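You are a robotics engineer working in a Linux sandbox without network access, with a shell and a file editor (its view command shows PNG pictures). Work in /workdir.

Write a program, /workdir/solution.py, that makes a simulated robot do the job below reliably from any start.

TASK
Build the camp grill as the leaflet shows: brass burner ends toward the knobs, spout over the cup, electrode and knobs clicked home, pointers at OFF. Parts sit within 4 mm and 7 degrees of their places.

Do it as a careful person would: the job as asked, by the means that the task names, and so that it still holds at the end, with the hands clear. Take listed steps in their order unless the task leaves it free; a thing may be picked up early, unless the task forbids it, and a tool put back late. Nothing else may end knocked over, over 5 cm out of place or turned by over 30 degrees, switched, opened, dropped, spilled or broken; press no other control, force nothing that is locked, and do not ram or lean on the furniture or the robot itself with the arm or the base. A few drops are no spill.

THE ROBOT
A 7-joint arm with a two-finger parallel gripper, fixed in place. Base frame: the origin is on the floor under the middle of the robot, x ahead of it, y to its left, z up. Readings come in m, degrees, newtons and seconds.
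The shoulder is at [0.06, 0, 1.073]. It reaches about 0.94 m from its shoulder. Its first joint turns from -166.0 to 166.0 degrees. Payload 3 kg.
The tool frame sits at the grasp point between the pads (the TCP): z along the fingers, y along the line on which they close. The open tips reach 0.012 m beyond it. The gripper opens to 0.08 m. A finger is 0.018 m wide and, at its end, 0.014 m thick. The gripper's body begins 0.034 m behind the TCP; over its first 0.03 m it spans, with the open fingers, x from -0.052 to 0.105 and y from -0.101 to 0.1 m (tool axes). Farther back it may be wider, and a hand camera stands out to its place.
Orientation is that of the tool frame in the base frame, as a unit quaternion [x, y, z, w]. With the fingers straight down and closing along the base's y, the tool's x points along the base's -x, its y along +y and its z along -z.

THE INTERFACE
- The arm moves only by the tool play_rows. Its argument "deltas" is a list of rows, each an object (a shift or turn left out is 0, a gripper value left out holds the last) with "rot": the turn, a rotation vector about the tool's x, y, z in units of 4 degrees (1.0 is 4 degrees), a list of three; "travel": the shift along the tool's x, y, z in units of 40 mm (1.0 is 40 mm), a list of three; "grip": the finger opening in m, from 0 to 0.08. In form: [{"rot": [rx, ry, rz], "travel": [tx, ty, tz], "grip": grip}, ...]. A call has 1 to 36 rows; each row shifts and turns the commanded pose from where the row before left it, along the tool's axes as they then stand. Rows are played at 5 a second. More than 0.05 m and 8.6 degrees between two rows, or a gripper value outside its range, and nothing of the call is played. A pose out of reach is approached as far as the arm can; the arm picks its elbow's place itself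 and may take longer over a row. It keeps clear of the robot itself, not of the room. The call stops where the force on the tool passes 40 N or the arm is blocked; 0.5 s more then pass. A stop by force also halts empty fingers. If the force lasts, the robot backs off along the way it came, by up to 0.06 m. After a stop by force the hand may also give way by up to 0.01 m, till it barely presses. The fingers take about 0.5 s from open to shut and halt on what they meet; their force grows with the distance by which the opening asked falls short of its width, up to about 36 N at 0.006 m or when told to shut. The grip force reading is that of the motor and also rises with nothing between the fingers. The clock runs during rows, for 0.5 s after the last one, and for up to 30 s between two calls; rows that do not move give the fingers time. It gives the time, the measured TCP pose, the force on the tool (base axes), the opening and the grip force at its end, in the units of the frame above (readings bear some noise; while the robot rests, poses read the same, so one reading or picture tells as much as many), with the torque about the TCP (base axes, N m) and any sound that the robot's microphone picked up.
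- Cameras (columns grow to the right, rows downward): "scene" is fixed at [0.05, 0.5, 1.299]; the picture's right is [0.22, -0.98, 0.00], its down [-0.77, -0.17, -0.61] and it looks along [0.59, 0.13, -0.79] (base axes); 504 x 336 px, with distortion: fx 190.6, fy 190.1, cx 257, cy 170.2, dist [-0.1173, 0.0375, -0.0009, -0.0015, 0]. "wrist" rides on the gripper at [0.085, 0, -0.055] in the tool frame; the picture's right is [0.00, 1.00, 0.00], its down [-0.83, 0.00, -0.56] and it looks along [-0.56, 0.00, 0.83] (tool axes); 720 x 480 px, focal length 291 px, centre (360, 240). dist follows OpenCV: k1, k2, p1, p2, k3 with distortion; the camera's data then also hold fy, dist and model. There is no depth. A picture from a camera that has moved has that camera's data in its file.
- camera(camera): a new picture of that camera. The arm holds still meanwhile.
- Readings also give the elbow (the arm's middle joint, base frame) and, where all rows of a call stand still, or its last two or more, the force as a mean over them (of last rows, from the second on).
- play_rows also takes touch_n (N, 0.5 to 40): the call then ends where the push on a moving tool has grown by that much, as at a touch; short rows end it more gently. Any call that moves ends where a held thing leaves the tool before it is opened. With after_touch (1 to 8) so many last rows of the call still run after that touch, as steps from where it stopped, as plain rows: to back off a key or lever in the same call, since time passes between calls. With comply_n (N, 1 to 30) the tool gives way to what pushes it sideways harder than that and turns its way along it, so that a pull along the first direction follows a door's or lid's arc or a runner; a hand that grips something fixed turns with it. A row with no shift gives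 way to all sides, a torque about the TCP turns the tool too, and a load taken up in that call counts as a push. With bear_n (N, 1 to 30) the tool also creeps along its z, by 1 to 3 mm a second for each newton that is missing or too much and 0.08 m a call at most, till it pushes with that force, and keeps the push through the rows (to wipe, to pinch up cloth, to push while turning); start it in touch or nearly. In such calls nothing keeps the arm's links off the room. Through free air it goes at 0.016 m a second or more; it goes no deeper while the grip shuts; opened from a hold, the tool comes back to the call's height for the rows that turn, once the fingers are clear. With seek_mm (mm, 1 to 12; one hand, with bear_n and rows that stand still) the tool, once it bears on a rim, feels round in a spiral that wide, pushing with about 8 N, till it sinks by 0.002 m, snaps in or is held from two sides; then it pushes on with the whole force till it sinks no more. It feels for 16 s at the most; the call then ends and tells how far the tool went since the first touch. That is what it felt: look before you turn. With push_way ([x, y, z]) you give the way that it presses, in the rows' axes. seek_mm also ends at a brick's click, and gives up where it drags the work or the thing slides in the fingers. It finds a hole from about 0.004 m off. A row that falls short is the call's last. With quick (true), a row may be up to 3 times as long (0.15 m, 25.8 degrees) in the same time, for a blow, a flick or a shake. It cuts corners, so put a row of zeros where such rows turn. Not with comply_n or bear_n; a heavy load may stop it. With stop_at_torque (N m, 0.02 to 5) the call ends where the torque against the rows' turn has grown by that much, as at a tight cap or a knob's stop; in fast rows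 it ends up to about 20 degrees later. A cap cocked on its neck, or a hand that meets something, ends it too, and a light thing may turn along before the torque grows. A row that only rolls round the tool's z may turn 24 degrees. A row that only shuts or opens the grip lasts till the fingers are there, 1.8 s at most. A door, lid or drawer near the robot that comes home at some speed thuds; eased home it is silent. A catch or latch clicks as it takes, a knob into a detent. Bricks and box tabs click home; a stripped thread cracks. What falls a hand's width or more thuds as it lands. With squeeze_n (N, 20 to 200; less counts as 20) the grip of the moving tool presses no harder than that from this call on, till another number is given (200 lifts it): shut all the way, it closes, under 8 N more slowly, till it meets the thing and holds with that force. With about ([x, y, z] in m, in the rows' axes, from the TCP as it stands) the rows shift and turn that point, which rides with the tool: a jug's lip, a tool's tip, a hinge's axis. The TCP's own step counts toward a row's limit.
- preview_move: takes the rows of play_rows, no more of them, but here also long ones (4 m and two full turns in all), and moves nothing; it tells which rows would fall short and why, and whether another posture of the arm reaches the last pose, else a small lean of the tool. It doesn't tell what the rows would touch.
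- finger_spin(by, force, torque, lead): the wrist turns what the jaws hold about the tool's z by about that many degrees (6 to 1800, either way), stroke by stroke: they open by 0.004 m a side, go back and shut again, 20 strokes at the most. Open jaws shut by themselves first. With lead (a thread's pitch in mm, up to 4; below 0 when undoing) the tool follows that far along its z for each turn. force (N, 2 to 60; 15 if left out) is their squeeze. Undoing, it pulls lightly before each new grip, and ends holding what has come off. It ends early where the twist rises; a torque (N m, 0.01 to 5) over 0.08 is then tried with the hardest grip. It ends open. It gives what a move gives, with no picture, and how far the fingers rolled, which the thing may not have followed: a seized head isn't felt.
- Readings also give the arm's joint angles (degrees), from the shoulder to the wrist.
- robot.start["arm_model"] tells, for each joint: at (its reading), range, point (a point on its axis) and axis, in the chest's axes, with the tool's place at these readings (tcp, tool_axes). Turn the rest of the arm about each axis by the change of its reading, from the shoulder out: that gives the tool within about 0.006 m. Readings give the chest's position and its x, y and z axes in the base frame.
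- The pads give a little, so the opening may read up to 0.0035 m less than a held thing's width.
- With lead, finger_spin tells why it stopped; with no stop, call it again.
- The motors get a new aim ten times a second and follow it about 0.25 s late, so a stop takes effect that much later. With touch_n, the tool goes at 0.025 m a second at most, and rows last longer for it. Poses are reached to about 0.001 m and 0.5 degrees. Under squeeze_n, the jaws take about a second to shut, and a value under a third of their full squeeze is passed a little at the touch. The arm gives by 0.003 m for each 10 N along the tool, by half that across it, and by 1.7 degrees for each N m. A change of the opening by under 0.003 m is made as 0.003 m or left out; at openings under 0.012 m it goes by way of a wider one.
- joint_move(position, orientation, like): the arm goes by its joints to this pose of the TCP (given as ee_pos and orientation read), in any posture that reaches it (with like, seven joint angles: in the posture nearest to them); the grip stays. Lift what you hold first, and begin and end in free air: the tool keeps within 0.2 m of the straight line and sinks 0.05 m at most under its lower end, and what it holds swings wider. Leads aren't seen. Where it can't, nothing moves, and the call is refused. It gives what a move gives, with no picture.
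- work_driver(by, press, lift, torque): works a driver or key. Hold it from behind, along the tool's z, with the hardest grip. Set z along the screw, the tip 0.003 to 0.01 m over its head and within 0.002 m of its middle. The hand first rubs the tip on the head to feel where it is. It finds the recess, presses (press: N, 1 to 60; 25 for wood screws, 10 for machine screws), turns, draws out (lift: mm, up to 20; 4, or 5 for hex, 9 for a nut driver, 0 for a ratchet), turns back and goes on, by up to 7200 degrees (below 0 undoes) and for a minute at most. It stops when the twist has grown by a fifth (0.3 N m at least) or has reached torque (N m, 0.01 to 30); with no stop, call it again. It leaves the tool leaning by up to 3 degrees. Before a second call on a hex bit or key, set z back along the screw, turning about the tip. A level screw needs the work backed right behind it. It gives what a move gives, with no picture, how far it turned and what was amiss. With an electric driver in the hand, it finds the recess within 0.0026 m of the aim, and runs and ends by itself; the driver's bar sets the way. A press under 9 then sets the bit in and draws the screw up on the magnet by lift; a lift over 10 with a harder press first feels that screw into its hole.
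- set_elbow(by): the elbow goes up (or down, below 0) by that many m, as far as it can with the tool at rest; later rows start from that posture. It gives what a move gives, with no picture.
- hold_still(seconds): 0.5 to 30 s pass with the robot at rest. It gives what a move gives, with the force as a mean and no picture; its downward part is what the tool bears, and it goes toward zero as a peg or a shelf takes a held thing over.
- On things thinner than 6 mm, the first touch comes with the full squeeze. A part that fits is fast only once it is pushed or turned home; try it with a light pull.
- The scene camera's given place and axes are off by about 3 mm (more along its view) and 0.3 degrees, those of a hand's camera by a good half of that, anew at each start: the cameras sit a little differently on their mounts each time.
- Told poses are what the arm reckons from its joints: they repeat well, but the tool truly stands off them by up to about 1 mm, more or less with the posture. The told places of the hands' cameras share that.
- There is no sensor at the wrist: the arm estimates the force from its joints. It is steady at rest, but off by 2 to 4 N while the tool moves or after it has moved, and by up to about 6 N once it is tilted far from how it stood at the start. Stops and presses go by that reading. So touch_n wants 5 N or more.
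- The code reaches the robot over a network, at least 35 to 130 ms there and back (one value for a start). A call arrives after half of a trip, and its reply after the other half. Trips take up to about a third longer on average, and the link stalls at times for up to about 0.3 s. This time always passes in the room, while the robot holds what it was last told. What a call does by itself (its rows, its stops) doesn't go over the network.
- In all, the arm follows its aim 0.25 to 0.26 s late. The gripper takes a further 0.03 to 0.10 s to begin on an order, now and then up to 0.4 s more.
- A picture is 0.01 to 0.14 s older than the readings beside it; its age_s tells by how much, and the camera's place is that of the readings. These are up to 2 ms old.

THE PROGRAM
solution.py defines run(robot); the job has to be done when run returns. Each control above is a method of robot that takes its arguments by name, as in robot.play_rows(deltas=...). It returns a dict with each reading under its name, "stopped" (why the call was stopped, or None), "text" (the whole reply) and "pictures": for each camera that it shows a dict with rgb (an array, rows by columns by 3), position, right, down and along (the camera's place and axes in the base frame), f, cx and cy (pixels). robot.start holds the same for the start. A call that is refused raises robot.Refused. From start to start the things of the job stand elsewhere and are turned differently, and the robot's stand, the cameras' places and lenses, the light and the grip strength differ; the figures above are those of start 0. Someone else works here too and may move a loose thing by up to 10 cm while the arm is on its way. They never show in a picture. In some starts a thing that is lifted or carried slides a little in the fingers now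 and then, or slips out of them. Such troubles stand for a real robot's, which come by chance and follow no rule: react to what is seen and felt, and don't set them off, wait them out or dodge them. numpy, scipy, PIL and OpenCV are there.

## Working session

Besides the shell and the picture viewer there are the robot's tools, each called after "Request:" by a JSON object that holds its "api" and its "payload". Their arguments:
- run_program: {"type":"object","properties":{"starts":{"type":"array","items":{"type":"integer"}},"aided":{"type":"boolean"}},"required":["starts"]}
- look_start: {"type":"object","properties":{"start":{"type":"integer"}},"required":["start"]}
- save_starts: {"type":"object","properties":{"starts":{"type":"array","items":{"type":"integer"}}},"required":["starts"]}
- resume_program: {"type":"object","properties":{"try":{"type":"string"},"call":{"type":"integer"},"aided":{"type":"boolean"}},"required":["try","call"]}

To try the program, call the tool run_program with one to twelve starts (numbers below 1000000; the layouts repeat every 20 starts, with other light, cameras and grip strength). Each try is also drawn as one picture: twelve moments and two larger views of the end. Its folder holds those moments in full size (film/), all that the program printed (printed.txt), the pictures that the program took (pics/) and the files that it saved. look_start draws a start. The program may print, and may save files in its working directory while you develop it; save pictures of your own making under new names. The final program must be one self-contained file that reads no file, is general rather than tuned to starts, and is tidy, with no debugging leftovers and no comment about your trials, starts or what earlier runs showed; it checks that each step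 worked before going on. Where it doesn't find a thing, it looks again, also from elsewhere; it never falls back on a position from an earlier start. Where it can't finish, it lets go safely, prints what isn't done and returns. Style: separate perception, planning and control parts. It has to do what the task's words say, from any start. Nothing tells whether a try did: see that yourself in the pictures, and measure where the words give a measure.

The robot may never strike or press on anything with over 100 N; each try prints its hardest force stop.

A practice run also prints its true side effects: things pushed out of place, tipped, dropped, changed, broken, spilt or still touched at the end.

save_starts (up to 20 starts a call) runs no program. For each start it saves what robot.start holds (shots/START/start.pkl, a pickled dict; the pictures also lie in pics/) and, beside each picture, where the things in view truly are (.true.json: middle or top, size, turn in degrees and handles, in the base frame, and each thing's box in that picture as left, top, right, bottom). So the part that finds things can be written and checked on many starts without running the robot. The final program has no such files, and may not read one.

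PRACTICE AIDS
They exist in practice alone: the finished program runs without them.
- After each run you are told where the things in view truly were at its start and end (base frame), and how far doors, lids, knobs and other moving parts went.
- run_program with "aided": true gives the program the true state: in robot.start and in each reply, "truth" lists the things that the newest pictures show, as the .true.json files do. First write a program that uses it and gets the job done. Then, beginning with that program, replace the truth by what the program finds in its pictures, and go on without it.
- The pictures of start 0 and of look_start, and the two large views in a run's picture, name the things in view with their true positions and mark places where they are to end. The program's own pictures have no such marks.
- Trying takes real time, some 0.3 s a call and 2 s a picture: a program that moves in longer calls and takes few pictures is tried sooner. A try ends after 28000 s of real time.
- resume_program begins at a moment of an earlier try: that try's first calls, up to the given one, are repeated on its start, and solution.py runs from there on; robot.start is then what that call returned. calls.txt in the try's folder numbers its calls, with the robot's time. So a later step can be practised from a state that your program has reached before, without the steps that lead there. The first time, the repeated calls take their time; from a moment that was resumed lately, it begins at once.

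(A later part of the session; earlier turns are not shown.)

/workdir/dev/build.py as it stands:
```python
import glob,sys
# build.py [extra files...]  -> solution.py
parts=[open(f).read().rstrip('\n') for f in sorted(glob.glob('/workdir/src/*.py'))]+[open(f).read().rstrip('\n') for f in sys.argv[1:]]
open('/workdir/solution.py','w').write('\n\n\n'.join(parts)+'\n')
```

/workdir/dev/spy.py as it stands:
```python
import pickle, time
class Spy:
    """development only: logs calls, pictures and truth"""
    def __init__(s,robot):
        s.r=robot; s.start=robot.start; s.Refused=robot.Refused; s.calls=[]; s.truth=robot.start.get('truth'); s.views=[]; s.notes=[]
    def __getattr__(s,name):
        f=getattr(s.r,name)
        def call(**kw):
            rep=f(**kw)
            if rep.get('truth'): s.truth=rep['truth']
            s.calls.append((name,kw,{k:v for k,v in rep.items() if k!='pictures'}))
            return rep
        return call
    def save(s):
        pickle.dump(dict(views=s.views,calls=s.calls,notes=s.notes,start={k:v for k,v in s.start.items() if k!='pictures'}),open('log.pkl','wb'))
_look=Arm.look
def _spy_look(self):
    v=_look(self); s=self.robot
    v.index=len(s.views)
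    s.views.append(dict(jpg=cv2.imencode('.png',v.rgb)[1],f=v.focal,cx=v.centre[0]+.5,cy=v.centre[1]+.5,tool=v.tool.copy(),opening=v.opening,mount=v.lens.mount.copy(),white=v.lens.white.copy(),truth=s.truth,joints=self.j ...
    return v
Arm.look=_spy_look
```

Request:
{"api": "run_program", "payload": {"starts": [100,102,104,105,110,114,116,119,138], "aided": true}}

```text
start 100: the program ran to its end; ended at 1055 s after 670 calls; force stops 0; side effects: none; picture: runs/030_start100/film.png
truly, at the start (base frame, m): camp grill firebox middle [0.476, 0.411, 0.781], turned -140.0 degrees; burner tube middle [0.621, 0.098, 0.752], turned -45.0 degrees; flame shield middle [0.7, 0.177, 0.753], turned -45.0 degrees; burner tube middle [0.657, 0.134, 0.752], turned -45.0 degrees; flame shield middle [0.75, 0.226, 0.753], turned -45.0 degrees; long wind guard middle [0.359, 0.747, 0.778], turned -45.0 degrees; short wind guard middle [0.8, 0.305, 0.778], turned -45.0 degrees; short wind guard middle [0.803, 0.251, 0.778], turned -45.0 degrees; small grease cup middle [0.224, 0.49, 0.762], turned -45.0 degrees; small cooking plate middle [0.266, 0.655, 0.759], turned -45.0 degrees; camp grill knob middle [0.092, 0.622, 0.758], turned -45.0 degrees; camp grill knob middle [0.137, 0.577, 0.758], turned -45.0 degrees; white spark electrode middle [0.16, 0.538, 0.75], turned 22.0 degrees; camp grill plate tray middle [0.258, 0.647, 0.751], turned -45.0 degrees; camp grill leaflet middle [0.672, 0.665, 0.873], turned -39.0 degrees
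truly, at the end (base frame, m): camp grill firebox middle [0.476, 0.411, 0.781], turned -140.0 degrees; long wind guard middle [0.571, 0.34, 0.834], turned -140.0 degrees; short wind guard middle [0.605, 0.498, 0.834], turned -49.0 degrees; short wind guard middle [0.411, 0.332, 0.834], turned -50.0 degrees; small grease cup middle [0.431, 0.505, 0.787], turned -139.0 degrees; small cooking plate middle [0.502, 0.421, 0.829], turned -140.0 degrees; camp grill knob middle [0.412, 0.273, 0.816], turned -139.0 degrees; camp grill knob middle [0.353, 0.342, 0.816], turned -140.0 degrees; camp grill leaflet middle [0.672, 0.665, 0.873], turned -39.0 degrees; camp grill plate tray middle [0.258, 0.647, 0.751], turned -45.0 degrees; burner tray middle [0.715, 0.191, 0.751], turned -45.0 degrees
knob down | electrode down | electrode down | grill is built

start 102: the program ran to its end; ended at 993 s after 628 calls; force stops 0; side effects: none; picture: runs/030_start102/film.png
truly, at the start (base frame, m): camp grill firebox middle [0.364, 0.297, 0.781], turned -43.0 degrees; burner tube middle [0.515, -0.008, 0.752], turned -45.0 degrees; flame shield middle [0.594, 0.071, 0.753], turned -45.0 degrees; burner tube middle [0.551, 0.028, 0.752], turned -45.0 degrees; flame shield middle [0.643, 0.12, 0.753], turned -45.0 degrees; long wind guard middle [0.248, 0.644, 0.778], turned -44.0 degrees; short wind guard middle [0.694, 0.199, 0.778], turned -45.0 degrees; short wind guard middle [0.697, 0.145, 0.778], turned -45.0 degrees; small grease cup middle [0.118, 0.385, 0.762], turned -44.0 degrees; small cooking plate middle [0.063, 0.624, 0.761], turned -46.0 degrees; camp grill knob middle [-0.016, 0.515, 0.758], turned -44.0 degrees; camp grill knob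 middle [0.029, 0.471, 0.758], turned -44.0 degrees; camp grill plate tray middle [0.149, 0.543, 0.751], turned -44.0 degrees; camp grill leaflet middle [0.627, 0.523, 0.873], turned -50.0 degrees
truly, at the end (base frame, m): camp grill firebox middle [0.364, 0.297, 0.781], turned -43.0 degrees; long wind guard middle [0.424, 0.4, 0.834], turned -43.0 degrees; short wind guard middle [0.45, 0.241, 0.834], turned -133.0 degrees; short wind guard middle [0.264, 0.416, 0.834], turned 47.0 degrees; small grease cup middle [0.275, 0.242, 0.787], turned -43.0 degrees; small cooking plate middle [0.351, 0.323, 0.829], turned -43.0 degrees; camp grill knob middle [0.508, 0.249, 0.816], turned -44.0 degrees; camp grill knob middle [0.446, 0.183, 0.816], turned -43.0 degrees; camp grill leaflet middle [0.627, 0.523, 0.873], turned -50.0 degrees; burner tray middle [0.608, 0.085, 0.751], turned -45.0 degrees; camp grill plate tray middle [0.149, 0.542, 0.751], turned -44.0 degrees
electrode down | electrode down | grill is built

start 104: the program ran to its end; ended at 1024 s after 626 calls; force stops 0; side effects: none; picture: runs/030_start104/film.png
truly, at the start (base frame, m): camp grill firebox middle [0.402, 0.337, 0.781], turned -45.0 degrees; burner tube middle [0.55, 0.027, 0.752], turned -45.0 degrees; flame shield middle [0.629, 0.106, 0.753], turned -45.0 degrees; burner tube middle [0.586, 0.063, 0.752], turned -45.0 degrees; flame shield middle [0.679, 0.155, 0.753], turned -45.0 degrees; long wind guard middle [0.288, 0.677, 0.778], turned -45.0 degrees; short wind guard middle [0.73, 0.235, 0.778], turned -45.0 degrees; short wind guard middle [0.732, 0.18, 0.778], turned -45.0 degrees; small grease cup middle [0.212, 0.456, 0.762], turned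 20.0 degrees; small cooking plate middle [0.145, 0.65, 0.76], turned 133.0 degrees; camp grill knob middle [0.038, 0.551, 0.758], turned -28.0 degrees; camp grill knob middle [0.067, 0.506, 0.758], turned -45.0 degrees; white spark electrode middle [0.097, 0.481, 0.75], turned -56.0 degrees; camp grill plate tray middle [0.188, 0.576, 0.751], turned -45.0 degrees
truly, at the end (base frame, m): camp grill firebox middle [0.402, 0.337, 0.781], turned -45.0 degrees; long wind guard middle [0.464, 0.438, 0.834], turned -45.0 degrees; short wind guard middle [0.486, 0.279, 0.834], turned 45.0 degrees; short wind guard middle [0.304, 0.458, 0.834], turned 45.0 degrees; small grease cup middle [0.313, 0.284, 0.787], turned -45.0 degrees; small cooking plate middle [0.389, 0.363, 0.829], turned -45.0 degrees; camp grill knob middle [0.481, 0.221, 0.816], turned -45.0 degrees; camp grill knob middle [0.544, 0.285, 0.816], turned -45.0 degrees; camp grill leaflet middle [0.624, 0.587, 0.873], turned -35.0 degrees; camp grill plate tray middle [0.187, 0.576, 0.751], turned -45.0 degrees; burner tray middle [0.644, 0.12, 0.751], turned -45.0 degrees
electrode down | electrode down | grill is built

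start 105: the program ran to its end; ended at 969 s after 615 calls; force stops 0; side effects: none; picture: runs/030_start105/film.png
truly, at the start (base frame, m): camp grill firebox middle [0.421, 0.35, 0.781], turned -45.0 degrees; burner tube middle [0.55, 0.027, 0.752], turned -45.0 degrees; flame shield middle [0.629, 0.106, 0.753], turned -45.0 degrees; burner tube middle [0.586, 0.063, 0.752], turned -45.0 degrees; flame shield middle [0.679, 0.156, 0.753], turned -45.0 degrees; long wind guard middle [0.288, 0.677, 0.778], turned -45.0 degrees; short wind guard middle [0.73, 0.235, 0.778], turned -45.0 degrees; short wind guard middle [0.732, 0.18, 0.778], turned -45.0 degrees; small grease cup middle [0.153, 0.419, 0.762], turned -45.0 degrees; small cooking plate middle [0.195, 0.584, 0.759], turned -45.0 degrees; camp grill knob middle [0.021, 0.552, 0.758], turned -45.0 degrees; camp grill knob middle [0.066, 0.506, 0.758], turned -45.0 degrees; camp grill plate tray middle [0.187, 0.576, 0.751], turned -45.0 degrees; camp grill leaflet middle [0.642, 0.58, 0.873], turned -59.0 degrees
truly, at the end (base frame, m): camp grill firebox middle [0.421, 0.35, 0.781], turned -45.0 degrees; long wind guard middle [0.483, 0.451, 0.834], turned -45.0 degrees; short wind guard middle [0.505, 0.291, 0.834], turned 45.0 degrees; short wind guard middle [0.324, 0.472, 0.834], turned 45.0 degrees; small grease cup middle [0.331, 0.298, 0.787], turned -45.0 degrees; small cooking plate middle [0.408, 0.376, 0.829], turned -45.0 degrees; camp grill knob middle [0.499, 0.233, 0.816], turned -45.0 degrees; camp grill knob middle [0.563, 0.297, 0.816], turned -45.0 degrees; camp grill leaflet middle [0.642, 0.58, 0.873], turned -59.0 degrees; burner tray middle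 [0.644, 0.12, 0.751], turned -45.0 degrees; camp grill plate tray middle [0.188, 0.576, 0.751], turned -45.0 degrees
electrode down | electrode down | grill is built

start 110: the program ran to its end; ended at 1037 s after 658 calls; force stops 0; side effects: none; picture: runs/030_start110/film.png
truly, at the start (base frame, m): camp grill firebox middle [0.475, 0.339, 0.781], turned -48.0 degrees; burner tube middle [0.621, 0.027, 0.752], turned -45.0 degrees; flame shield middle [0.7, 0.106, 0.753], turned -45.0 degrees; burner tube middle [0.657, 0.063, 0.752], turned -45.0 degrees; flame shield middle [0.75, 0.156, 0.753], turned -45.0 degrees; long wind guard middle [0.359, 0.677, 0.778], turned -45.0 degrees; short wind guard middle [0.8, 0.235, 0.778], turned -45.0 degrees; short wind guard middle [0.803, 0.18, 0.778], turned -45.0 degrees; small grease cup middle [0.224, 0.419, 0.762], turned -45.0 degrees; small cooking plate middle [0.266, 0.584, 0.759], turned -45.0 degrees; camp grill knob middle [0.087, 0.568, 0.758], turned 81.0 degrees; camp grill knob middle [0.137, 0.506, 0.758], turned -45.0 degrees; white spark electrode middle [0.155, 0.466, 0.75], turned -157.0 degrees; camp grill plate tray middle [0.258, 0.576, 0.751], turned -45.0 degrees
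truly, at the end (base frame, m): camp grill firebox middle [0.474, 0.338, 0.781], turned -48.0 degrees; long wind guard middle [0.542, 0.437, 0.834], turned -48.0 degrees; short wind guard middle [0.555, 0.275, 0.834], turned 42.0 degrees; short wind guard middle [0.383, 0.465, 0.834], turned 42.0 degrees; small grease cup middle [0.382, 0.291, 0.787], turned -48.0 degrees; small cooking plate middle [0.463, 0.364, 0.829], turned -48.0 degrees; camp grill knob middle [0.546, 0.218, 0.816], turned -48.0 degrees; camp grill knob middle [0.613, 0.278, 0.816], turned -48.0 degrees; camp grill leaflet middle [0.688, 0.578, 0.873], turned -51.0 degrees; burner tray middle [0.715, 0.121, 0.751], turned -45.0 degrees; camp grill plate tray middle [0.258, 0.577, 0.751], turned -45.0 degrees
knob down | electrode down | electrode down | grill is built

start 114: the program ran to its end; ended at 935 s after 588 calls; force stops 0; side effects: none; picture: runs/030_start114/film.png
truly, at the start (base frame, m): camp grill firebox middle [0.32, 0.385, 0.781], turned -41.0 degrees; burner tube middle [0.479, 0.097, 0.752], turned -45.0 degrees; flame shield middle [0.559, 0.177, 0.753], turned -45.0 degrees; burner tube middle [0.516, 0.134, 0.752], turned -45.0 degrees; flame shield middle [0.608, 0.226, 0.753], turned -45.0 degrees; long wind guard middle [0.22, 0.748, 0.778], turned -45.0 degrees; short wind guard middle [0.659, 0.305, 0.778], turned -45.0 degrees; short wind guard middle [0.661, 0.251, 0.778], turned -45.0 degrees; small grease cup middle [0.084, 0.492, 0.762], turned -45.0 degrees; small cooking plate middle [0.126, 0.656, 0.759], turned -45.0 degrees; camp grill knob middle [-0.048, 0.625, 0.758], turned -45.0 degrees; camp grill knob middle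 [-0.003, 0.579, 0.758], turned -45.0 degrees; white spark electrode middle [0.039, 0.562, 0.75], turned 28.0 degrees; burner tray middle [0.573, 0.191, 0.751], turned -45.0 degrees
truly, at the end (base frame, m): camp grill firebox middle [0.32, 0.385, 0.781], turned -41.0 degrees; long wind guard middle [0.377, 0.489, 0.834], turned -42.0 degrees; short wind guard middle [0.407, 0.331, 0.834], turned 49.0 degrees; short wind guard middle [0.215, 0.5, 0.834], turned 48.0 degrees; small grease cup middle [0.232, 0.328, 0.787], turned -41.0 degrees; small cooking plate middle [0.306, 0.41, 0.829], turned -41.0 degrees; camp grill knob middle [0.405, 0.273, 0.816], turned -42.0 degrees; camp grill knob middle [0.465, 0.341, 0.816], turned -41.0 degrees; camp grill leaflet middle [0.62, 0.579, 0.873], turned -49.0 degrees; burner tray middle [0.572, 0.19, 0.751], turned -45.0 degrees; camp grill plate tray middle [0.119, 0.649, 0.751], turned -45.0 degrees
electrode down | grill is built

start 116: the program ran to its end; ended at 902 s after 577 calls; force stops 0; side effects: none; picture: runs/030_start116/film.png
truly, at the start (base frame, m): camp grill firebox middle [0.34, 0.337, 0.781], turned -46.0 degrees; burner tube middle [0.479, 0.027, 0.752], turned -45.0 degrees; flame shield middle [0.559, 0.106, 0.753], turned -45.0 degrees; burner tube middle [0.515, 0.063, 0.752], turned -45.0 degrees; flame shield middle [0.608, 0.156, 0.753], turned -45.0 degrees; long wind guard middle [0.217, 0.677, 0.778], turned -45.0 degrees; short wind guard middle [0.659, 0.235, 0.778], turned -45.0 degrees; short wind guard middle [0.661, 0.18, 0.778], turned -45.0 degrees; small grease cup middle [0.083, 0.419, 0.762], turned -45.0 degrees; small cooking plate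 middle [0.124, 0.584, 0.759], turned -45.0 degrees; camp grill knob middle [-0.049, 0.552, 0.758], turned -45.0 degrees; camp grill knob middle [-0.004, 0.506, 0.758], turned -45.0 degrees; white spark electrode middle [0.052, 0.488, 0.75], turned -5.0 degrees; burner tray middle [0.573, 0.12, 0.751], turned -45.0 degrees; camp grill leaflet middle [0.631, 0.511, 0.873], turned -47.0 degrees
truly, at the end (base frame, m): camp grill firebox middle [0.34, 0.336, 0.781], turned -46.0 degrees; long wind guard middle [0.404, 0.437, 0.834], turned -46.0 degrees; short wind guard middle [0.423, 0.277, 0.834], turned 44.0 degrees; short wind guard middle [0.244, 0.46, 0.834], turned 44.0 degrees; small grease cup middle [0.249, 0.285, 0.787], turned -46.0 degrees; small cooking plate middle [0.328, 0.363, 0.829], turned -46.0 degrees; camp grill knob middle [0.481, 0.282, 0.816], turned -45.0 degrees; camp grill knob middle [0.417, 0.219, 0.816], turned -45.0 degrees; camp grill leaflet middle [0.631, 0.511, 0.873], turned -47.0 degrees; burner tray middle [0.573, 0.12, 0.751], turned -45.0 degrees; camp grill plate tray middle [0.116, 0.576, 0.751], turned -45.0 degrees
electrode down | grill is built

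start 119: the program ran to its end; ended at 895 s after 586 calls; force stops 0; side effects: none; picture: runs/030_start119/film.png
truly, at the start (base frame, m): camp grill firebox middle [0.311, 0.38, 0.781], turned -46.0 degrees; burner tube middle [0.444, 0.062, 0.752], turned -45.0 degrees; flame shield middle [0.523, 0.141, 0.753], turned -45.0 degrees; burner tube middle [0.48, 0.098, 0.752], turned -45.0 degrees; flame shield middle [0.573, 0.191, 0.753], turned -45.0 degrees; long wind guard middle [0.182, 0.712, 0.778], turned -45.0 degrees; short wind guard middle [0.624, 0.27, 0.778], turned -45.0 degrees; short wind guard middle [0.626, 0.216, 0.778], turned -45.0 degrees; small grease cup middle [0.047, 0.455, 0.762], turned -45.0 degrees; small cooking plate middle [0.089, 0.619, 0.759], turned -45.0 degrees; camp grill knob middle [-0.085, 0.587, 0.758], turned -45.0 degrees; camp grill knob middle [-0.04, 0.542, 0.758], turned -45.0 degrees; white spark electrode middle [0.018, 0.516, 0.75], turned 92.0 degrees; burner tray middle [0.537, 0.156, 0.751], turned -45.0 degrees; camp grill leaflet middle [0.553, 0.603, 0.873], turned -40.0 degrees
truly, at the end (base frame, m): camp grill firebox middle [0.311, 0.38, 0.781], turned -46.0 degrees; long wind guard middle [0.376, 0.48, 0.834], turned -46.0 degrees; short wind guard middle [0.393, 0.32, 0.834], turned 44.0 degrees; short wind guard middle [0.216, 0.504, 0.834], turned 44.0 degrees; small grease cup middle [0.22, 0.331, 0.787], turned -47.0 degrees; small cooking plate middle [0.299, 0.406, 0.829], turned -46.0 degrees; camp grill knob middle [0.387, 0.262, 0.816], turned -47.0 degrees; camp grill knob middle [0.452, 0.324, 0.816], turned -47.0 degrees; camp grill leaflet middle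 [0.553, 0.603, 0.873], turned -40.0 degrees; burner tray middle [0.537, 0.155, 0.751], turned -45.0 degrees; camp grill plate tray middle [0.081, 0.611, 0.751], turned -45.0 degrees
electrode down | grill is built

start 138: the program ran to its end; ended at 811 s after 534 calls; force stops 0; side effects: none; picture: runs/030_start138/film.png
truly, at the start (base frame, m): camp grill firebox middle [0.453, 0.272, 0.781], turned -142.0 degrees; burner tube middle [0.585, -0.008, 0.752], turned -45.0 degrees; flame shield middle [0.665, 0.071, 0.753], turned -45.0 degrees; burner tube middle [0.622, 0.028, 0.752], turned -45.0 degrees; flame shield middle [0.714, 0.12, 0.753], turned -45.0 degrees; long wind guard middle [0.323, 0.641, 0.778], turned -45.0 degrees; short wind guard middle [0.765, 0.199, 0.778], turned -45.0 degrees; short wind guard middle [0.767, 0.145, 0.778], turned -45.0 degrees; small grease cup middle [0.189, 0.384, 0.762], turned -45.0 degrees; small cooking plate middle [0.231, 0.549, 0.759], turned -45.0 degrees; camp grill knob middle [0.057, 0.516, 0.758], turned -45.0 degrees; camp grill knob middle [0.102, 0.471, 0.758], turned -45.0 degrees; burner tray middle [0.679, 0.085, 0.751], turned -45.0 degrees
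truly, at the end (base frame, m): camp grill firebox middle [0.453, 0.272, 0.781], turned -142.0 degrees; long wind guard middle [0.545, 0.197, 0.834], turned -142.0 degrees; short wind guard middle [0.586, 0.353, 0.834], turned -52.0 degrees; short wind guard middle [0.384, 0.195, 0.834], turned -52.0 degrees; small grease cup middle [0.413, 0.368, 0.787], turned -142.0 degrees; small cooking plate middle [0.48, 0.281, 0.829], turned -142.0 degrees; camp grill knob middle [0.383, 0.137, 0.816], turned -142.0 degrees; camp grill knob middle [0.327, 0.208, 0.816], turned -142.0 degrees; burner tray middle [0.679, 0.085, 0.751], turned -45.0 degrees; camp grill leaflet middle [0.713, 0.521, 0.873], turned -55.0 degrees; camp grill plate tray middle [0.223, 0.541, 0.751], turned -45.0 degrees
grill is built
```

```bash
cd /workdir; cat dev/drop.py tmp/q_guards.py tmp/q_small.py; grep -h "hold 0" runs/030_*/trace.txt | awk '{print $3}' | sort -n | awk '{a[NR]=$1} END{print a[1],a[5],a[20],a[int(NR/2)],NR}'; grep -A1 -h "lower True" runs/030_*/trace.txt | grep hold | cut -c1-70 | sort -k3 | head -8
```

```text
# practice only: lets go of a part on purpose, to exercise the recovery
import random, zlib
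DROP_CHANCE=globals().get('DROP_CHANCE',{})
MOST_TROUBLES=16
_dropped=set()
_put=Handler.put
def _drop_put(self,place):
    s=self.scout; kind=s.load.kind; key=(kind.name,len(self.world.free_seats(kind)))
    rng=random.Random(zlib.crc32(repr((key,np.round(self.world.one(FIREBOX).pose[:2,3],2).tolist(),globals().get('DROP_SEED',0))).encode()))
    if key not in _dropped and rng.random()<DROP_CHANCE.get(kind.name,0):
        _dropped.add(key); arm=self.arm; goal=self.hover(place); share=rng.choice([0,rng.random(),rng.random(),rng.random(),1.0])
        route=next(r for r in self.planner.routes(arm.pose,arm.joints,goal,s.body(),self.planner.relief()) if arm.can_follow([*r,goal]))
        part=route[:max(1,round(share*len(route)))]
        if share>0: arm.take_route(part,part[-1])
        _say('DROP',kind.name,'%.2f'%share,(arm.pose@s.hold)[:3,3])
        arm._note(arm.robot.play_rows(deltas=[{'grip':min(arm.opening+8,80)/1000}])); arm.rest(1)
        raise Dropped('let go on purpose: '+kind.name)
    return _put(self,place)
Handler.put=_drop_put
# a part that fails again and again is written off, so that the try goes on with the others
MOST_TROUBLES,MOST_MOVES,MOST_WIDE_SEARCHES=24,50,99
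_KINDS=globals().get('KINDS',ORDER); _skip={}; _tries={}
_free=World.free_seats
Job.undone=lambda s:[k for k in _KINDS if len(s.world.free_seats(k))>_skip.get(k.name,0)]
_next=Job.next_part
def _next_part(s,kind):
    key=(kind.name,len(s.world.free_seats(kind)),_skip.get(kind.name,0)); _tries[key]=_tries.get(key,0)+1
    if _tries[key]>6 or (_tries[key]>1 and sum("can't be gripped" in l or 'was found' in l for l in _LOG[-40:] if '>> ' in l and kind.name in l)>0):
        _skip[kind.name]=len(s.world.free_seats(kind)); raise Trouble('WRITTEN OFF '+kind.name)
    return _next(s,kind)
Job.next_part=_next_part
DROP_CHANCE={'long wind guard':1,'short wind guard':1}
KINDS=(PLATE,LONG_GUARD,SHORT_GUARD)
DROP_CHANCE={'electrode':1,'burner':1,'flame shield':1,'grease cup':1,'knob':1}
KINDS=(ELECTRODE,BURNER,SHIELD,CUP,KNOB)
0.50 0.53 0.59 0.77 389
[510|v91] hold 0.68 [-0.2  0.  -0.1  0.   0.   0. ] o1.7 F [ 1.8  0.  
[567|v101] hold 0.70 [ 0.2 -0.   1.1 -0.   0.   0. ] o2.2 F [ 0.8  1. 
[523|v91] hold 0.77 [-0.   0.   0.  -0.1  0.  -0. ] o2.2 F [3.  0.1 2.
[595|v107] hold 0.78 [ 0.   0.  -0.2 -0.  -0.1  0. ] o2.3 F [0.3 0.1 0
[553|v99] hold 0.78 [-0.1 -0.  -0.1 -0.  -0.1  0. ] o2.3 F [ 0.3 -0.8 
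[552|v99] hold 0.79 [ 0.1  0.  -0.1 -0.   0.   0. ] o2.2 F [-1.1  1.3 
[513|v91] hold 0.79 [-0.   0.   0.   0.   0.  -0.1] o2.2 F [1.2 3.  1.
[592|v107] hold 0.79 [-0. -0. -0. -0.  0.  0.] o2.2 F [-0.7  0.4  0.2]
```

```bash
cd /workdir; python3 dev/build.py dev/spy.py dev/trace.py tmp/q_guards.py dev/drop.py
```

```text
(no output)
```

Request:
{"api": "run_program", "payload": {"starts": [1,3,8,9,14,17], "aided": true}}

```text
start 1: the program ran to its end; ended at 1246 s after 604 calls; force stops 0; side effects: none; picture: runs/031_start1/film.png
truly, at the start (base frame, m): camp grill firebox middle [0.445, 0.368, 0.781], turned -47.0 degrees; burner tube middle [0.585, 0.062, 0.752], turned -45.0 degrees; flame shield middle [0.665, 0.141, 0.753], turned -45.0 degrees; burner tube middle [0.622, 0.098, 0.752], turned -45.0 degrees; flame shield middle [0.714, 0.191, 0.753], turned -45.0 degrees; long wind guard middle [0.323, 0.712, 0.778], turned -45.0 degrees; short wind guard middle [0.765, 0.27, 0.778], turned -45.0 degrees; short wind guard middle [0.767, 0.216, 0.778], turned -45.0 degrees; small grease cup middle [0.189, 0.455, 0.762], turned -45.0 degrees; small cooking plate middle [0.231, 0.619, 0.759], turned -45.0 degrees; camp grill knob middle [0.057, 0.587, 0.758], turned -45.0 degrees; camp grill knob middle [0.105, 0.56, 0.758], turned -39.0 degrees; white spark electrode middle [0.147, 0.521, 0.75], turned -145.0 degrees; burner tray middle [0.679, 0.156, 0.751], turned -45.0 degrees
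truly, at the end (base frame, m): camp grill firebox middle [0.442, 0.373, 0.781], turned -48.0 degrees; burner tube middle [0.601, 0.102, 0.752], turned -50.0 degrees; flame shield middle [0.687, 0.174, 0.753], turned -50.0 degrees; burner tube middle [0.64, 0.135, 0.752], turned -50.0 degrees; flame shield middle [0.741, 0.219, 0.753], turned -50.0 degrees; long wind guard middle [0.489, 0.575, 0.741], turned -73.0 degrees; short wind guard middle [0.352, 0.5, 0.834], turned 42.0 degrees; short wind guard middle [0.523, 0.31, 0.834], turned -138.0 degrees; small grease cup middle [0.189, 0.456, 0.762], turned -45.0 degrees; small cooking plate middle [0.431, 0.401, 0.829], turned -48.0 degrees; camp grill knob middle [0.057, 0.588, 0.758], turned -45.0 degrees; camp grill knob middle [0.105, 0.561, 0.758], turned -39.0 degrees; white spark electrode middle [0.147, 0.522, 0.751], turned -145.0 degrees; camp grill leaflet middle [0.761, 0.534, 0.873], turned -37.0 degrees; burner tray middle [0.703, 0.188, 0.751], turned -50.0 degrees; camp grill plate tray middle [0.223, 0.613, 0.751], turned -45.0 degrees
DROP long  | long  NOGRIP | WRITTEN OFF long  | DROP short  | fingers met something beside short  | DROP short  | short  down | fingers missed short  | short  down | grill is built

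start 3: the program ran to its end; ended at 711 s after 373 calls; force stops 0; side effects: none; picture: runs/031_start3/film.png
truly, at the start (base frame, m): camp grill firebox middle [0.456, 0.449, 0.781], turned 139.0 degrees; burner tube middle [0.586, 0.133, 0.752], turned -45.0 degrees; flame shield middle [0.665, 0.212, 0.753], turned -45.0 degrees; burner tube middle [0.622, 0.169, 0.752], turned -45.0 degrees; flame shield middle [0.714, 0.261, 0.753], turned -45.0 degrees; long wind guard middle [0.323, 0.783, 0.778], turned -45.0 degrees; short wind guard middle [0.765, 0.341, 0.778], turned -45.0 degrees; short wind guard middle [0.767, 0.286, 0.778], turned -45.0 degrees; small grease cup middle [0.189, 0.525, 0.762], turned -45.0 degrees; small cooking plate middle [0.231, 0.69, 0.759], turned -45.0 degrees; camp grill knob middle [0.057, 0.658, 0.758], turned -45.0 degrees; camp grill knob middle [0.102, 0.612, 0.758], turned -45.0 degrees; white spark electrode middle [0.141, 0.573, 0.768], turned -45.0 degrees; camp grill plate tray middle [0.223, 0.682, 0.751], turned -45.0 degrees
truly, at the end (base frame, m): camp grill firebox middle [0.456, 0.449, 0.781], turned 139.0 degrees; burner tube middle [0.585, 0.133, 0.752], turned -45.0 degrees; flame shield middle [0.665, 0.212, 0.753], turned -45.0 degrees; burner tube middle [0.622, 0.169, 0.752], turned -45.0 degrees; flame shield middle [0.714, 0.261, 0.753], turned -45.0 degrees; long wind guard middle [0.399, 0.345, 0.834], turned -42.0 degrees; short wind guard middle [0.56, 0.333, 0.834], turned 49.0 degrees; short wind guard middle [0.369, 0.503, 0.834], turned 48.0 degrees; small grease cup middle [0.189, 0.525, 0.762], turned -45.0 degrees; small cooking plate middle [0.469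, 0.425, 0.829], turned 139.0 degrees; camp grill knob middle [0.057, 0.657, 0.758], turned -45.0 degrees; camp grill knob middle [0.102, 0.612, 0.758], turned -45.0 degrees; camp grill leaflet middle [0.744, 0.607, 0.873], turned -37.0 degrees; burner tray middle [0.679, 0.226, 0.751], turned -45.0 degrees; camp grill plate tray middle [0.223, 0.682, 0.751], turned -45.0 degrees
DROP long  | DROP short  | DROP short  | grill is built

start 8: the program ran to its end; ended at 681 s after 336 calls; force stops 0; side effects: none; picture: runs/031_start8/film.png
truly, at the start (base frame, m): camp grill firebox middle [0.401, 0.265, 0.781], turned -140.0 degrees; burner tube middle [0.55, -0.044, 0.752], turned -45.0 degrees; flame shield middle [0.629, 0.035, 0.753], turned -45.0 degrees; burner tube middle [0.586, -0.008, 0.752], turned -45.0 degrees; flame shield middle [0.679, 0.085, 0.753], turned -45.0 degrees; long wind guard middle [0.288, 0.606, 0.778], turned -45.0 degrees; short wind guard middle [0.73, 0.164, 0.778], turned -45.0 degrees; short wind guard middle [0.732, 0.109, 0.778], turned -45.0 degrees; small grease cup middle [0.154, 0.349, 0.762], turned -45.0 degrees; small cooking plate middle [0.195, 0.513, 0.759], turned -45.0 degrees; camp grill knob middle [0.021, 0.481, 0.758], turned -45.0 degrees; camp grill knob middle [0.082, 0.438, 0.758], turned 137.0 degrees; white spark electrode middle [0.105, 0.397, 0.768], turned -45.0 degrees; burner tray middle [0.643, 0.049, 0.751], turned -45.0 degrees
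truly, at the end (base frame, m): camp grill firebox middle [0.401, 0.265, 0.781], turned -140.0 degrees; burner tube middle [0.55, -0.044, 0.752], turned -45.0 degrees; flame shield middle [0.629, 0.035, 0.753], turned -45.0 degrees; burner tube middle [0.586, -0.008, 0.752], turned -45.0 degrees; flame shield middle [0.679, 0.085, 0.753], turned -45.0 degrees; long wind guard middle [0.496, 0.194, 0.834], turned -140.0 degrees; short wind guard middle [0.53, 0.352, 0.835], turned -50.0 degrees; short wind guard middle [0.336, 0.186, 0.834], turned -50.0 degrees; small grease cup middle [0.153, 0.348, 0.762], turned -45.0 degrees; small cooking plate middle [0.428, 0.275, 0.829], turned -140.0 degrees; camp grill knob middle [0.021, 0.48, 0.758], turned -45.0 degrees; camp grill knob middle [0.082, 0.438, 0.758], turned 137.0 degrees; white spark electrode middle [0.105, 0.396, 0.768], turned -45.0 degrees; camp grill leaflet middle [0.619, 0.518, 0.873], turned -54.0 degrees; camp grill plate tray middle [0.187, 0.505, 0.751], turned -45.0 degrees; burner tray middle [0.643, 0.049, 0.751], turned -45.0 degrees
DROP long  | DROP short  | DROP short  | grill is built

start 9: the program ran to its end; ended at 741 s after 350 calls; force stops 0; side effects: none; picture: runs/031_start9/film.png
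truly, at the start (base frame, m): camp grill firebox middle [0.391, 0.31, 0.781], turned 47.0 degrees; burner tube middle [0.55, 0.027, 0.752], turned -45.0 degrees; flame shield middle [0.629, 0.106, 0.753], turned -45.0 degrees; burner tube middle [0.586, 0.063, 0.752], turned -45.0 degrees; flame shield middle [0.679, 0.156, 0.753], turned -45.0 degrees; long wind guard middle [0.288, 0.677, 0.778], turned -44.0 degrees; short wind guard middle [0.73, 0.235, 0.778], turned -45.0 degrees; short wind guard middle [0.732, 0.18, 0.778], turned -45.0 degrees; small grease cup middle [0.159, 0.417, 0.762], turned -44.0 degrees; small cooking plate middle [0.145, 0.632, 0.76], turned 146.0 degrees; camp grill knob middle [0.024, 0.546, 0.758], turned -44.0 degrees; camp grill knob middle [0.07, 0.502, 0.758], turned -44.0 degrees; white spark electrode middle [0.095, 0.463, 0.75], turned 15.0 degrees; camp grill plate tray middle [0.19, 0.574, 0.751], turned -44.0 degrees
truly, at the end (base frame, m): camp grill firebox middle [0.391, 0.31, 0.781], turned 47.0 degrees; burner tube middle [0.55, 0.027, 0.752], turned -45.0 degrees; flame shield middle [0.629, 0.106, 0.753], turned -45.0 degrees; burner tube middle [0.586, 0.063, 0.752], turned -45.0 degrees; flame shield middle [0.679, 0.156, 0.753], turned -45.0 degrees; long wind guard middle [0.288, 0.37, 0.834], turned 47.0 degrees; short wind guard middle [0.448, 0.396, 0.834], turned -43.0 degrees; short wind guard middle [0.642, 0.246, 0.784], turned -44.0 degrees; small grease cup middle [0.159, 0.417, 0.762], turned -44.0 degrees; small cooking plate middle [0.365, 0.297, 0.829], turned 47.0 degrees; camp grill knob middle [0.024, 0.546, 0.758], turned -44.0 degrees; camp grill knob middle [0.07, 0.502, 0.758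], turned -44.0 degrees; white spark electrode middle [0.095, 0.462, 0.751], turned 15.0 degrees; camp grill leaflet middle [0.647, 0.57, 0.873], turned -48.0 degrees; burner tray middle [0.643, 0.12, 0.751], turned -45.0 degrees; camp grill plate tray middle [0.19, 0.575, 0.751], turned -44.0 degrees
DROP long  | DROP short  | short  NOGRIP | WRITTEN OFF short  | grill is built

start 14: the program ran to its end; ended at 670 s after 337 calls; force stops 0; side effects: none; picture: runs/031_start14/film.png
truly, at the start (base frame, m): camp grill firebox middle [0.32, 0.385, 0.781], turned -41.0 degrees; burner tube middle [0.479, 0.098, 0.752], turned -45.0 degrees; flame shield middle [0.559, 0.177, 0.753], turned -45.0 degrees; burner tube middle [0.515, 0.134, 0.752], turned -45.0 degrees; flame shield middle [0.608, 0.226, 0.753], turned -45.0 degrees; long wind guard middle [0.219, 0.748, 0.778], turned -45.0 degrees; short wind guard middle [0.659, 0.305, 0.778], turned -45.0 degrees; short wind guard middle [0.661, 0.251, 0.778], turned -45.0 degrees; small grease cup middle [0.083, 0.492, 0.762], turned -45.0 degrees; small cooking plate middle [0.126, 0.656, 0.759], turned -45.0 degrees; camp grill knob middle [-0.048, 0.625, 0.758], turned -45.0 degrees; camp grill knob middle [-0.003, 0.579, 0.758], turned -45.0 degrees; white spark electrode middle [0.039, 0.562, 0.75], turned 28.0 degrees; camp grill plate tray middle [0.118, 0.649, 0.751], turned -45.0 degrees
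truly, at the end (base frame, m): camp grill firebox middle [0.32, 0.385, 0.781], turned -41.0 degrees; burner tube middle [0.48, 0.098, 0.752], turned -45.0 degrees; flame shield middle [0.559, 0.177, 0.753], turned -45.0 degrees; burner tube middle [0.516, 0.134, 0.752], turned -45.0 degrees; flame shield middle [0.608, 0.226, 0.753], turned -45.0 degrees; long wind guard middle [0.377, 0.49, 0.834], turned -41.0 degrees; short wind guard middle [0.408, 0.332, 0.834], turned 49.0 degrees; short wind guard middle [0.215, 0.5, 0.834], turned 49.0 degrees; small grease cup middle [0.083, 0.492, 0.762], turned -45.0 degrees; small cooking plate middle [0.306, 0.41, 0.829], turned -41.0 degrees; camp grill knob middle [-0.048, 0.625, 0.758], turned -45.0 degrees; camp grill knob middle [-0.003, 0.579, 0.758], turned -45.0 degrees; white spark electrode middle [0.039, 0.562, 0.751], turned 28.0 degrees; camp grill leaflet middle [0.62, 0.579, 0.873], turned -49.0 degrees; burner tray middle [0.573, 0.191, 0.751], turned -45.0 degrees; camp grill plate tray middle [0.118, 0.648, 0.751], turned -45.0 degrees
DROP long  | DROP short  | DROP short  | grill is built

start 17: the program ran to its end; ended at 611 s after 282 calls; force stops 0; side effects: none; picture: runs/031_start17/film.png
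truly, at the start (base frame, m): camp grill firebox middle [0.338, 0.35, 0.781], turned -45.0 degrees; burner tube middle [0.479, 0.027, 0.752], turned -45.0 degrees; flame shield middle [0.559, 0.106, 0.753], turned -45.0 degrees; burner tube middle [0.515, 0.063, 0.752], turned -45.0 degrees; flame shield middle [0.608, 0.155, 0.753], turned -45.0 degrees; long wind guard middle [0.217, 0.677, 0.778], turned -45.0 degrees; short wind guard middle [0.659, 0.235, 0.778], turned -45.0 degrees; short wind guard middle [0.661, 0.18, 0.778], turned -45.0 degrees; small grease cup middle [0.083, 0.419, 0.762], turned -45.0 degrees; small cooking plate middle [0.125, 0.584, 0.759], turned -45.0 degrees; camp grill knob middle [-0.053, 0.566, 0.758], turned 100.0 degrees; camp grill knob middle [0.013, 0.508, 0.758], turned -24.0 degrees; white spark electrode middle [0.035, 0.467, 0.768], turned -45.0 degrees; camp grill leaflet middle [0.578, 0.552, 0.873], turned -43.0 degrees; camp grill plate tray middle [0.117, 0.576, 0.751], turned -45.0 degrees; burner tray middle [0.573, 0.12, 0.751], turned -45.0 degrees
truly, at the end (base frame, m): camp grill firebox middle [0.338, 0.35, 0.781], turned -45.0 degrees; burner tube middle [0.48, 0.027, 0.752], turned -45.0 degrees; flame shield middle [0.559, 0.106, 0.753], turned -45.0 degrees; burner tube middle [0.516, 0.063, 0.752], turned -45.0 degrees; flame shield middle [0.606, 0.153, 0.753], turned -43.0 degrees; long wind guard middle [0.401, 0.451, 0.834], turned -45.0 degrees; short wind guard middle [0.241, 0.472, 0.834], turned 45.0 degrees; short wind guard middle [0.573, 0.308, 0.755], turned -90.0 degrees; small grease cup middle [0.083, 0.419, 0.762], turned -45.0 degrees; small cooking plate middle [0.326, 0.375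, 0.829], turned -45.0 degrees; camp grill knob middle [-0.054, 0.566, 0.758], turned 100.0 degrees; camp grill knob middle [0.013, 0.508, 0.758], turned -24.0 degrees; white spark electrode middle [0.035, 0.467, 0.768], turned -45.0 degrees; camp grill leaflet middle [0.578, 0.552, 0.873], turned -43.0 degrees; camp grill plate tray middle [0.117, 0.576, 0.751], turned -45.0 degrees; burner tray middle [0.573, 0.12, 0.751], turned -45.0 degrees
DROP long  | DROP short  | short  NOGRIP | WRITTEN OFF short  | grill is built
```

```bash
cd /workdir; grep -n "DROP\|plan \|moved\|stray\|>> \|refit burner tray\|refit firebox" runs/031_start1/trace.txt | sed 's/array//g; s/  */ /g' | cut -c1-170 | awk 'NR>8' | grep -v "refit firebox 0... \[ *-\?0\.[0-9]* *-\?0\." | head -70
```

```text
32:[91|v19] plan long wind guard ('0.2 o16.8 w2.8', ([ 0., 0., 61.]), 'h135', 'p12', None, ('firebox', 0, 0))
37:[103|v20] DROP long wind guard 0.73 [491.6 582.2 834.9]
38:[105|v20] >> let go on purpose: long wind guard
40:[121|v23] stray long wind guard [('0.82', ([488.8, 574.9, 741. ]), '108 91'), ('0.60', ([633.2, 540.1, 800.5]), '143 45'), ('0.63', ([630. , 536.8, 805.9]), '-39 126')
41:[135|v26] stray long wind guard [('0.80', ([488.8, 574.9, 741. ]), '108 90')] TRUE [([0.489, 0.575, 0.741], -72.0, 90), ([0.765, 0.27, 0.778], -45.0, 0), ([0.767, 0.21
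52:[145|v28] plan long wind guard None
54:[145|v28] plan long wind guard None
55:[145|v28] >> the long wind guard can't be gripped where it lies
63:[162|v31] >> WRITTEN OFF long wind guard
71:[178|v34] plan short wind guard ('0.4 o16.8 w2.8', ([ 0., 0., 61.]), 'h-46', 'p12', None, ('firebox', 0, 0))
74:[183|v35] plan short wind guard ('0.4 o16.8 w2.8', ([ 0., 0., 61.]), 'h-45', 'p12', None, ('firebox', 0, 0))
76:[188|v36] plan short wind guard ('0.4 o16.8 w2.8', ([ 0., 0., 61.]), 'h-45', 'p12', None, ('firebox', 0, 0))
81:[200|v37] DROP short wind guard 0.42 [601.5 326.9 857. ]
82:[202|v37] >> let go on purpose: short wind guard
84:[218|v40] stray short wind guard [('0.89', ([676.4, 320.4, 755.9]), '109 87'), ('0.62', ([765.7, 434.6, 783.9]), '-38 42'), ('0.43', ([646.5, 209.8, 789.8]), '135 165'
85:[231|v43] stray short wind guard [('0.88', ([676.2, 320.5, 756.3]), '-71 87')] TRUE [([0.489, 0.575, 0.741], -72.0, 90), ([0.765, 0.27, 0.778], -45.0, 0), ([0.677, 0.3
88:[231|v43] refit burner tray 0.79 [-0.5 -0.1 -0. -0. 0. -0. ] z740.4
96:[231|v43] plan short wind guard ('0.4 o16.8 w2.8', ([ 0., 0., 61.]), 'h-45', 'p12', None, ('firebox', 0, 0))
98:[236|v44] plan short wind guard ('0.4 o16.8 w2.8', ([ 0., 0., 61.]), 'h-45', 'p12', None, ('firebox', 0, 0))
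100:[240|v45] plan short wind guard ('0.4 o16.8 w2.8', ([ 0., 0., 61.]), 'h-45', 'p12', None, ('firebox', 0, 0))
116:[273|v51] >> short wind guard in place
120:[281|v53] refit burner tray 0.79 [-0.2 0.2 0.2 -0. -0. -0.1] z740.6
124:[281|v53] plan short wind guard ('18.4 o60.0 w60.0', ([ 0. , -13.4, 34. ]), 'h-161', 'p6', 15, None)
126:[281|v53] plan short wind guard ('18.4 o60.0 w60.0', ([ 0. , -13.4, 34. ]), 'h-161', 'p6', 15, None)
128:[286|v54] plan short wind guard ('18.4 o60.0 w60.0', ([ 0. , -13.4, 34. ]), 'h-161', 'p6', 15, None)
130:[291|v55] plan short wind guard ('22.8 o71.1 w68.1', ([ 23.4, -10.8, 34.5]), 'h-71', 'p45', None, ('plate tray', None, 90))
132:[296|v56] plan short wind guard ('18.4 o60.0 w60.0', ([ 0. , -13.4, 34. ]), 'h-161', 'p6', 15, None)
134:[310|v56] plan short wind guard ('10.3 o81.6 w67.6', ([30. , -7.2, 35.2]), 'h109', 'p7', None, ('firebox', None, 90))
136:[314|v57] plan short wind guard ('10.1 o81.6 w67.6', ([30. , -7.2, 35.2]), 'h106', 'p6', None, ('firebox', None, 90))
138:[318|v58] plan short wind guard ('10.1 o81.6 w67.6', ([30. , -7.2, 35.2]), 'h106', 'p6', None, ('firebox', None, 90))
141:[322|v58] >> the fingers met something beside the short wind guard
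145:[338|v61] refit burner tray 0.15 [0. 0. 0. 0. 0. 0.] z740.6
146:[338|v61] moved burner tray True [702. 186.7 740.5]
152:[346|v63] refit burner tray 0.77 [ 0.1 0.4 0.3 0. -0. -0. ] z740.8
156:[346|v63] plan short wind guard ('201.4 o60.0 w60.0', ([ 0. , -13.4, 34. ]), 'h-164', 'p3', 2, None)
158:[346|v63] plan short wind guard ('201.4 o60.0 w60.0', ([ 0. , -13.4, 34. ]), 'h-164', 'p3', 2, None)
160:[351|v64] plan short wind guard ('201.4 o60.0 w60.0', ([ 0. , -13.4, 34. ]), 'h16', 'p3', 2, None)
162:[355|v65] plan short wind guard ('17.9 o73.0 w68.0', ([ 17.8, -11.2, 34.2]), 'h-74', 'p15', None, ('plate tray', None, 90))
164:[360|v66] plan short wind guard ('17.9 o73.0 w68.0', ([ 17.8, -11.2, 34.2]), 'h-73', 'p15', None, ('plate tray', None, 90))
169:[372|v67] DROP short wind guard 1.00 [211.8 576.7 883.8]
170:[374|v67] >> let go on purpose: short wind guard
172:[391|v70] stray short wind guard [('0.92', ([220.4, 609.3, 744.9]), '165 92'), ('0.20', ([132.3, 449. , 749.2]), '135 66'), ('0.04', ([104.7, 492.8, 766.6]), '124 61'
173:[404|v73] stray short wind guard [('0.87', ([220.3, 609.2, 744.8]), '165 90')] TRUE [([0.489, 0.575, 0.741], -72.0, 90), ([0.352, 0.494, 0.834], 43.0, 0), ([0.221, 0.
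174:[404|v73] refit firebox 0.73 [ 1.2 0. 0.2 -0. 0. 0. ] z740.2
187:[413|v75] plan short wind guard ('7.3 o82.0 w68.0', ([ 0. , 12.4, 34. ]), 'h165', 'p0', None, ('firebox', None, 90))
188:[413|v75] plan short wind guard ('7.3 o82.0 w68.0', ([ 0. , 12.4, 34. ]), 'h165', 'p0', None, ('firebox', None, 90))
190:[413|v75] plan short wind guard ('7.3 o82.0 w68.0', ([ 0. , 12.4, 34. ]), 'h165', 'p0', None, ('firebox', None, 90))
192:[417|v76] plan short wind guard ('7.3 o82.0 w68.0', ([ 0. , 12.4, 34. ]), 'h165', 'p0', None, ('firebox', None, 90))
194:[421|v77] plan short wind guard ('7.3 o82.0 w68.0', ([ 0. , 12.4, 34. ]), 'h165', 'p0', None, ('firebox', None, 90))
208:[450|v82] >> short wind guard set down on the way
209:[450|v82] plan short wind guard ('6.0 o86.0 w72.0', ([ 0. , 26. , 44.2]), 'h18', 'p60', None, ('firebox', 1, 0))
212:[455|v83] plan short wind guard ('6.0 o86.0 w72.0', ([ 0. , 26. , 44.2]), 'h18', 'p60', None, ('firebox', 1, 0))
215:[460|v84] plan short wind guard ('6.0 o86.0 w72.0', ([ 0. , 26. , 44.2]), 'h18', 'p60', None, ('firebox', 1, 0))
218:[467|v84] >> the fingers missed the short wind guard
223:[486|v87] refit firebox 0.72 [-2.4 0.9 0.1 -0. 0. -0.6] z740.3
224:[486|v87] refit burner tray 0.75 [ 0.2 0.4 -0.2 -0.1 -0.1 0.1] z740.7
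232:[486|v87] stray short wind guard [('0.77', ([452.5, 294.8, 845.4]), '26 89'), ('0.55', ([312.1, 135.2, 742.2]), '-136 84'), ('0.56', ([611.7, 175.8, 742.4]), '124 68'
233:[499|v90] stray short wind guard [('0.79', ([452.4, 294.7, 845.2]), '26 90')] TRUE [([0.489, 0.575, 0.741], -73.0, 90), ([0.352, 0.497, 0.834], 43.0, 0), ([0.453, 0.2
237:[508|v92] refit burner tray 0.82 [-0.2 -0.1 0. -0. -0. -0. ] z740.7
245:[508|v92] plan short wind guard ('6.5 o82.0 w68.0', ([ 0. , 11.4, 34. ]), 'h26', 'p0', None, ('firebox', None, 90))
247:[508|v92] plan short wind guard ('6.5 o82.0 w68.0', ([ 0. , 11.4, 34. ]), 'h26', 'p0', None, ('firebox', None, 90))
249:[512|v93] plan short wind guard ('6.5 o82.0 w68.0', ([ 0. , 11.4, 34. ]), 'h26', 'p0', None, ('firebox', None, 90))
251:[516|v94] plan short wind guard ('6.5 o82.0 w68.0', ([ 0. , 11.4, 34. ]), 'h26', 'p0', None, ('firebox', None, 90))
265:[545|v99] >> short wind guard set down on the way
266:[545|v99] plan short wind guard ('6.0 o86.0 w72.0', ([ 0. , 26. , 44.2]), 'h17', 'p60', None, ('firebox', 1, 0))
269:[550|v100] plan short wind guard ('6.0 o86.0 w72.0', ([ 0. , 26. , 44.2]), 'h17', 'p60', None, ('firebox', 1, 0))
272:[555|v101] plan short wind guard ('6.0 o86.0 w72.0', ([ 0. , 26. , 44.2]), 'h18', 'p60', None, ('firebox', 1, 0))
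279:[570|v103] refit firebox 0.70 [-2.6 0.9 0.2 0. -0. -0.7] z740.3
291:[589|v107] >> short wind guard in place
299:[604|v110] refit burner tray 0.76 [ 0.1 0. 0.1 -0. -0. -0. ] z740.8
```

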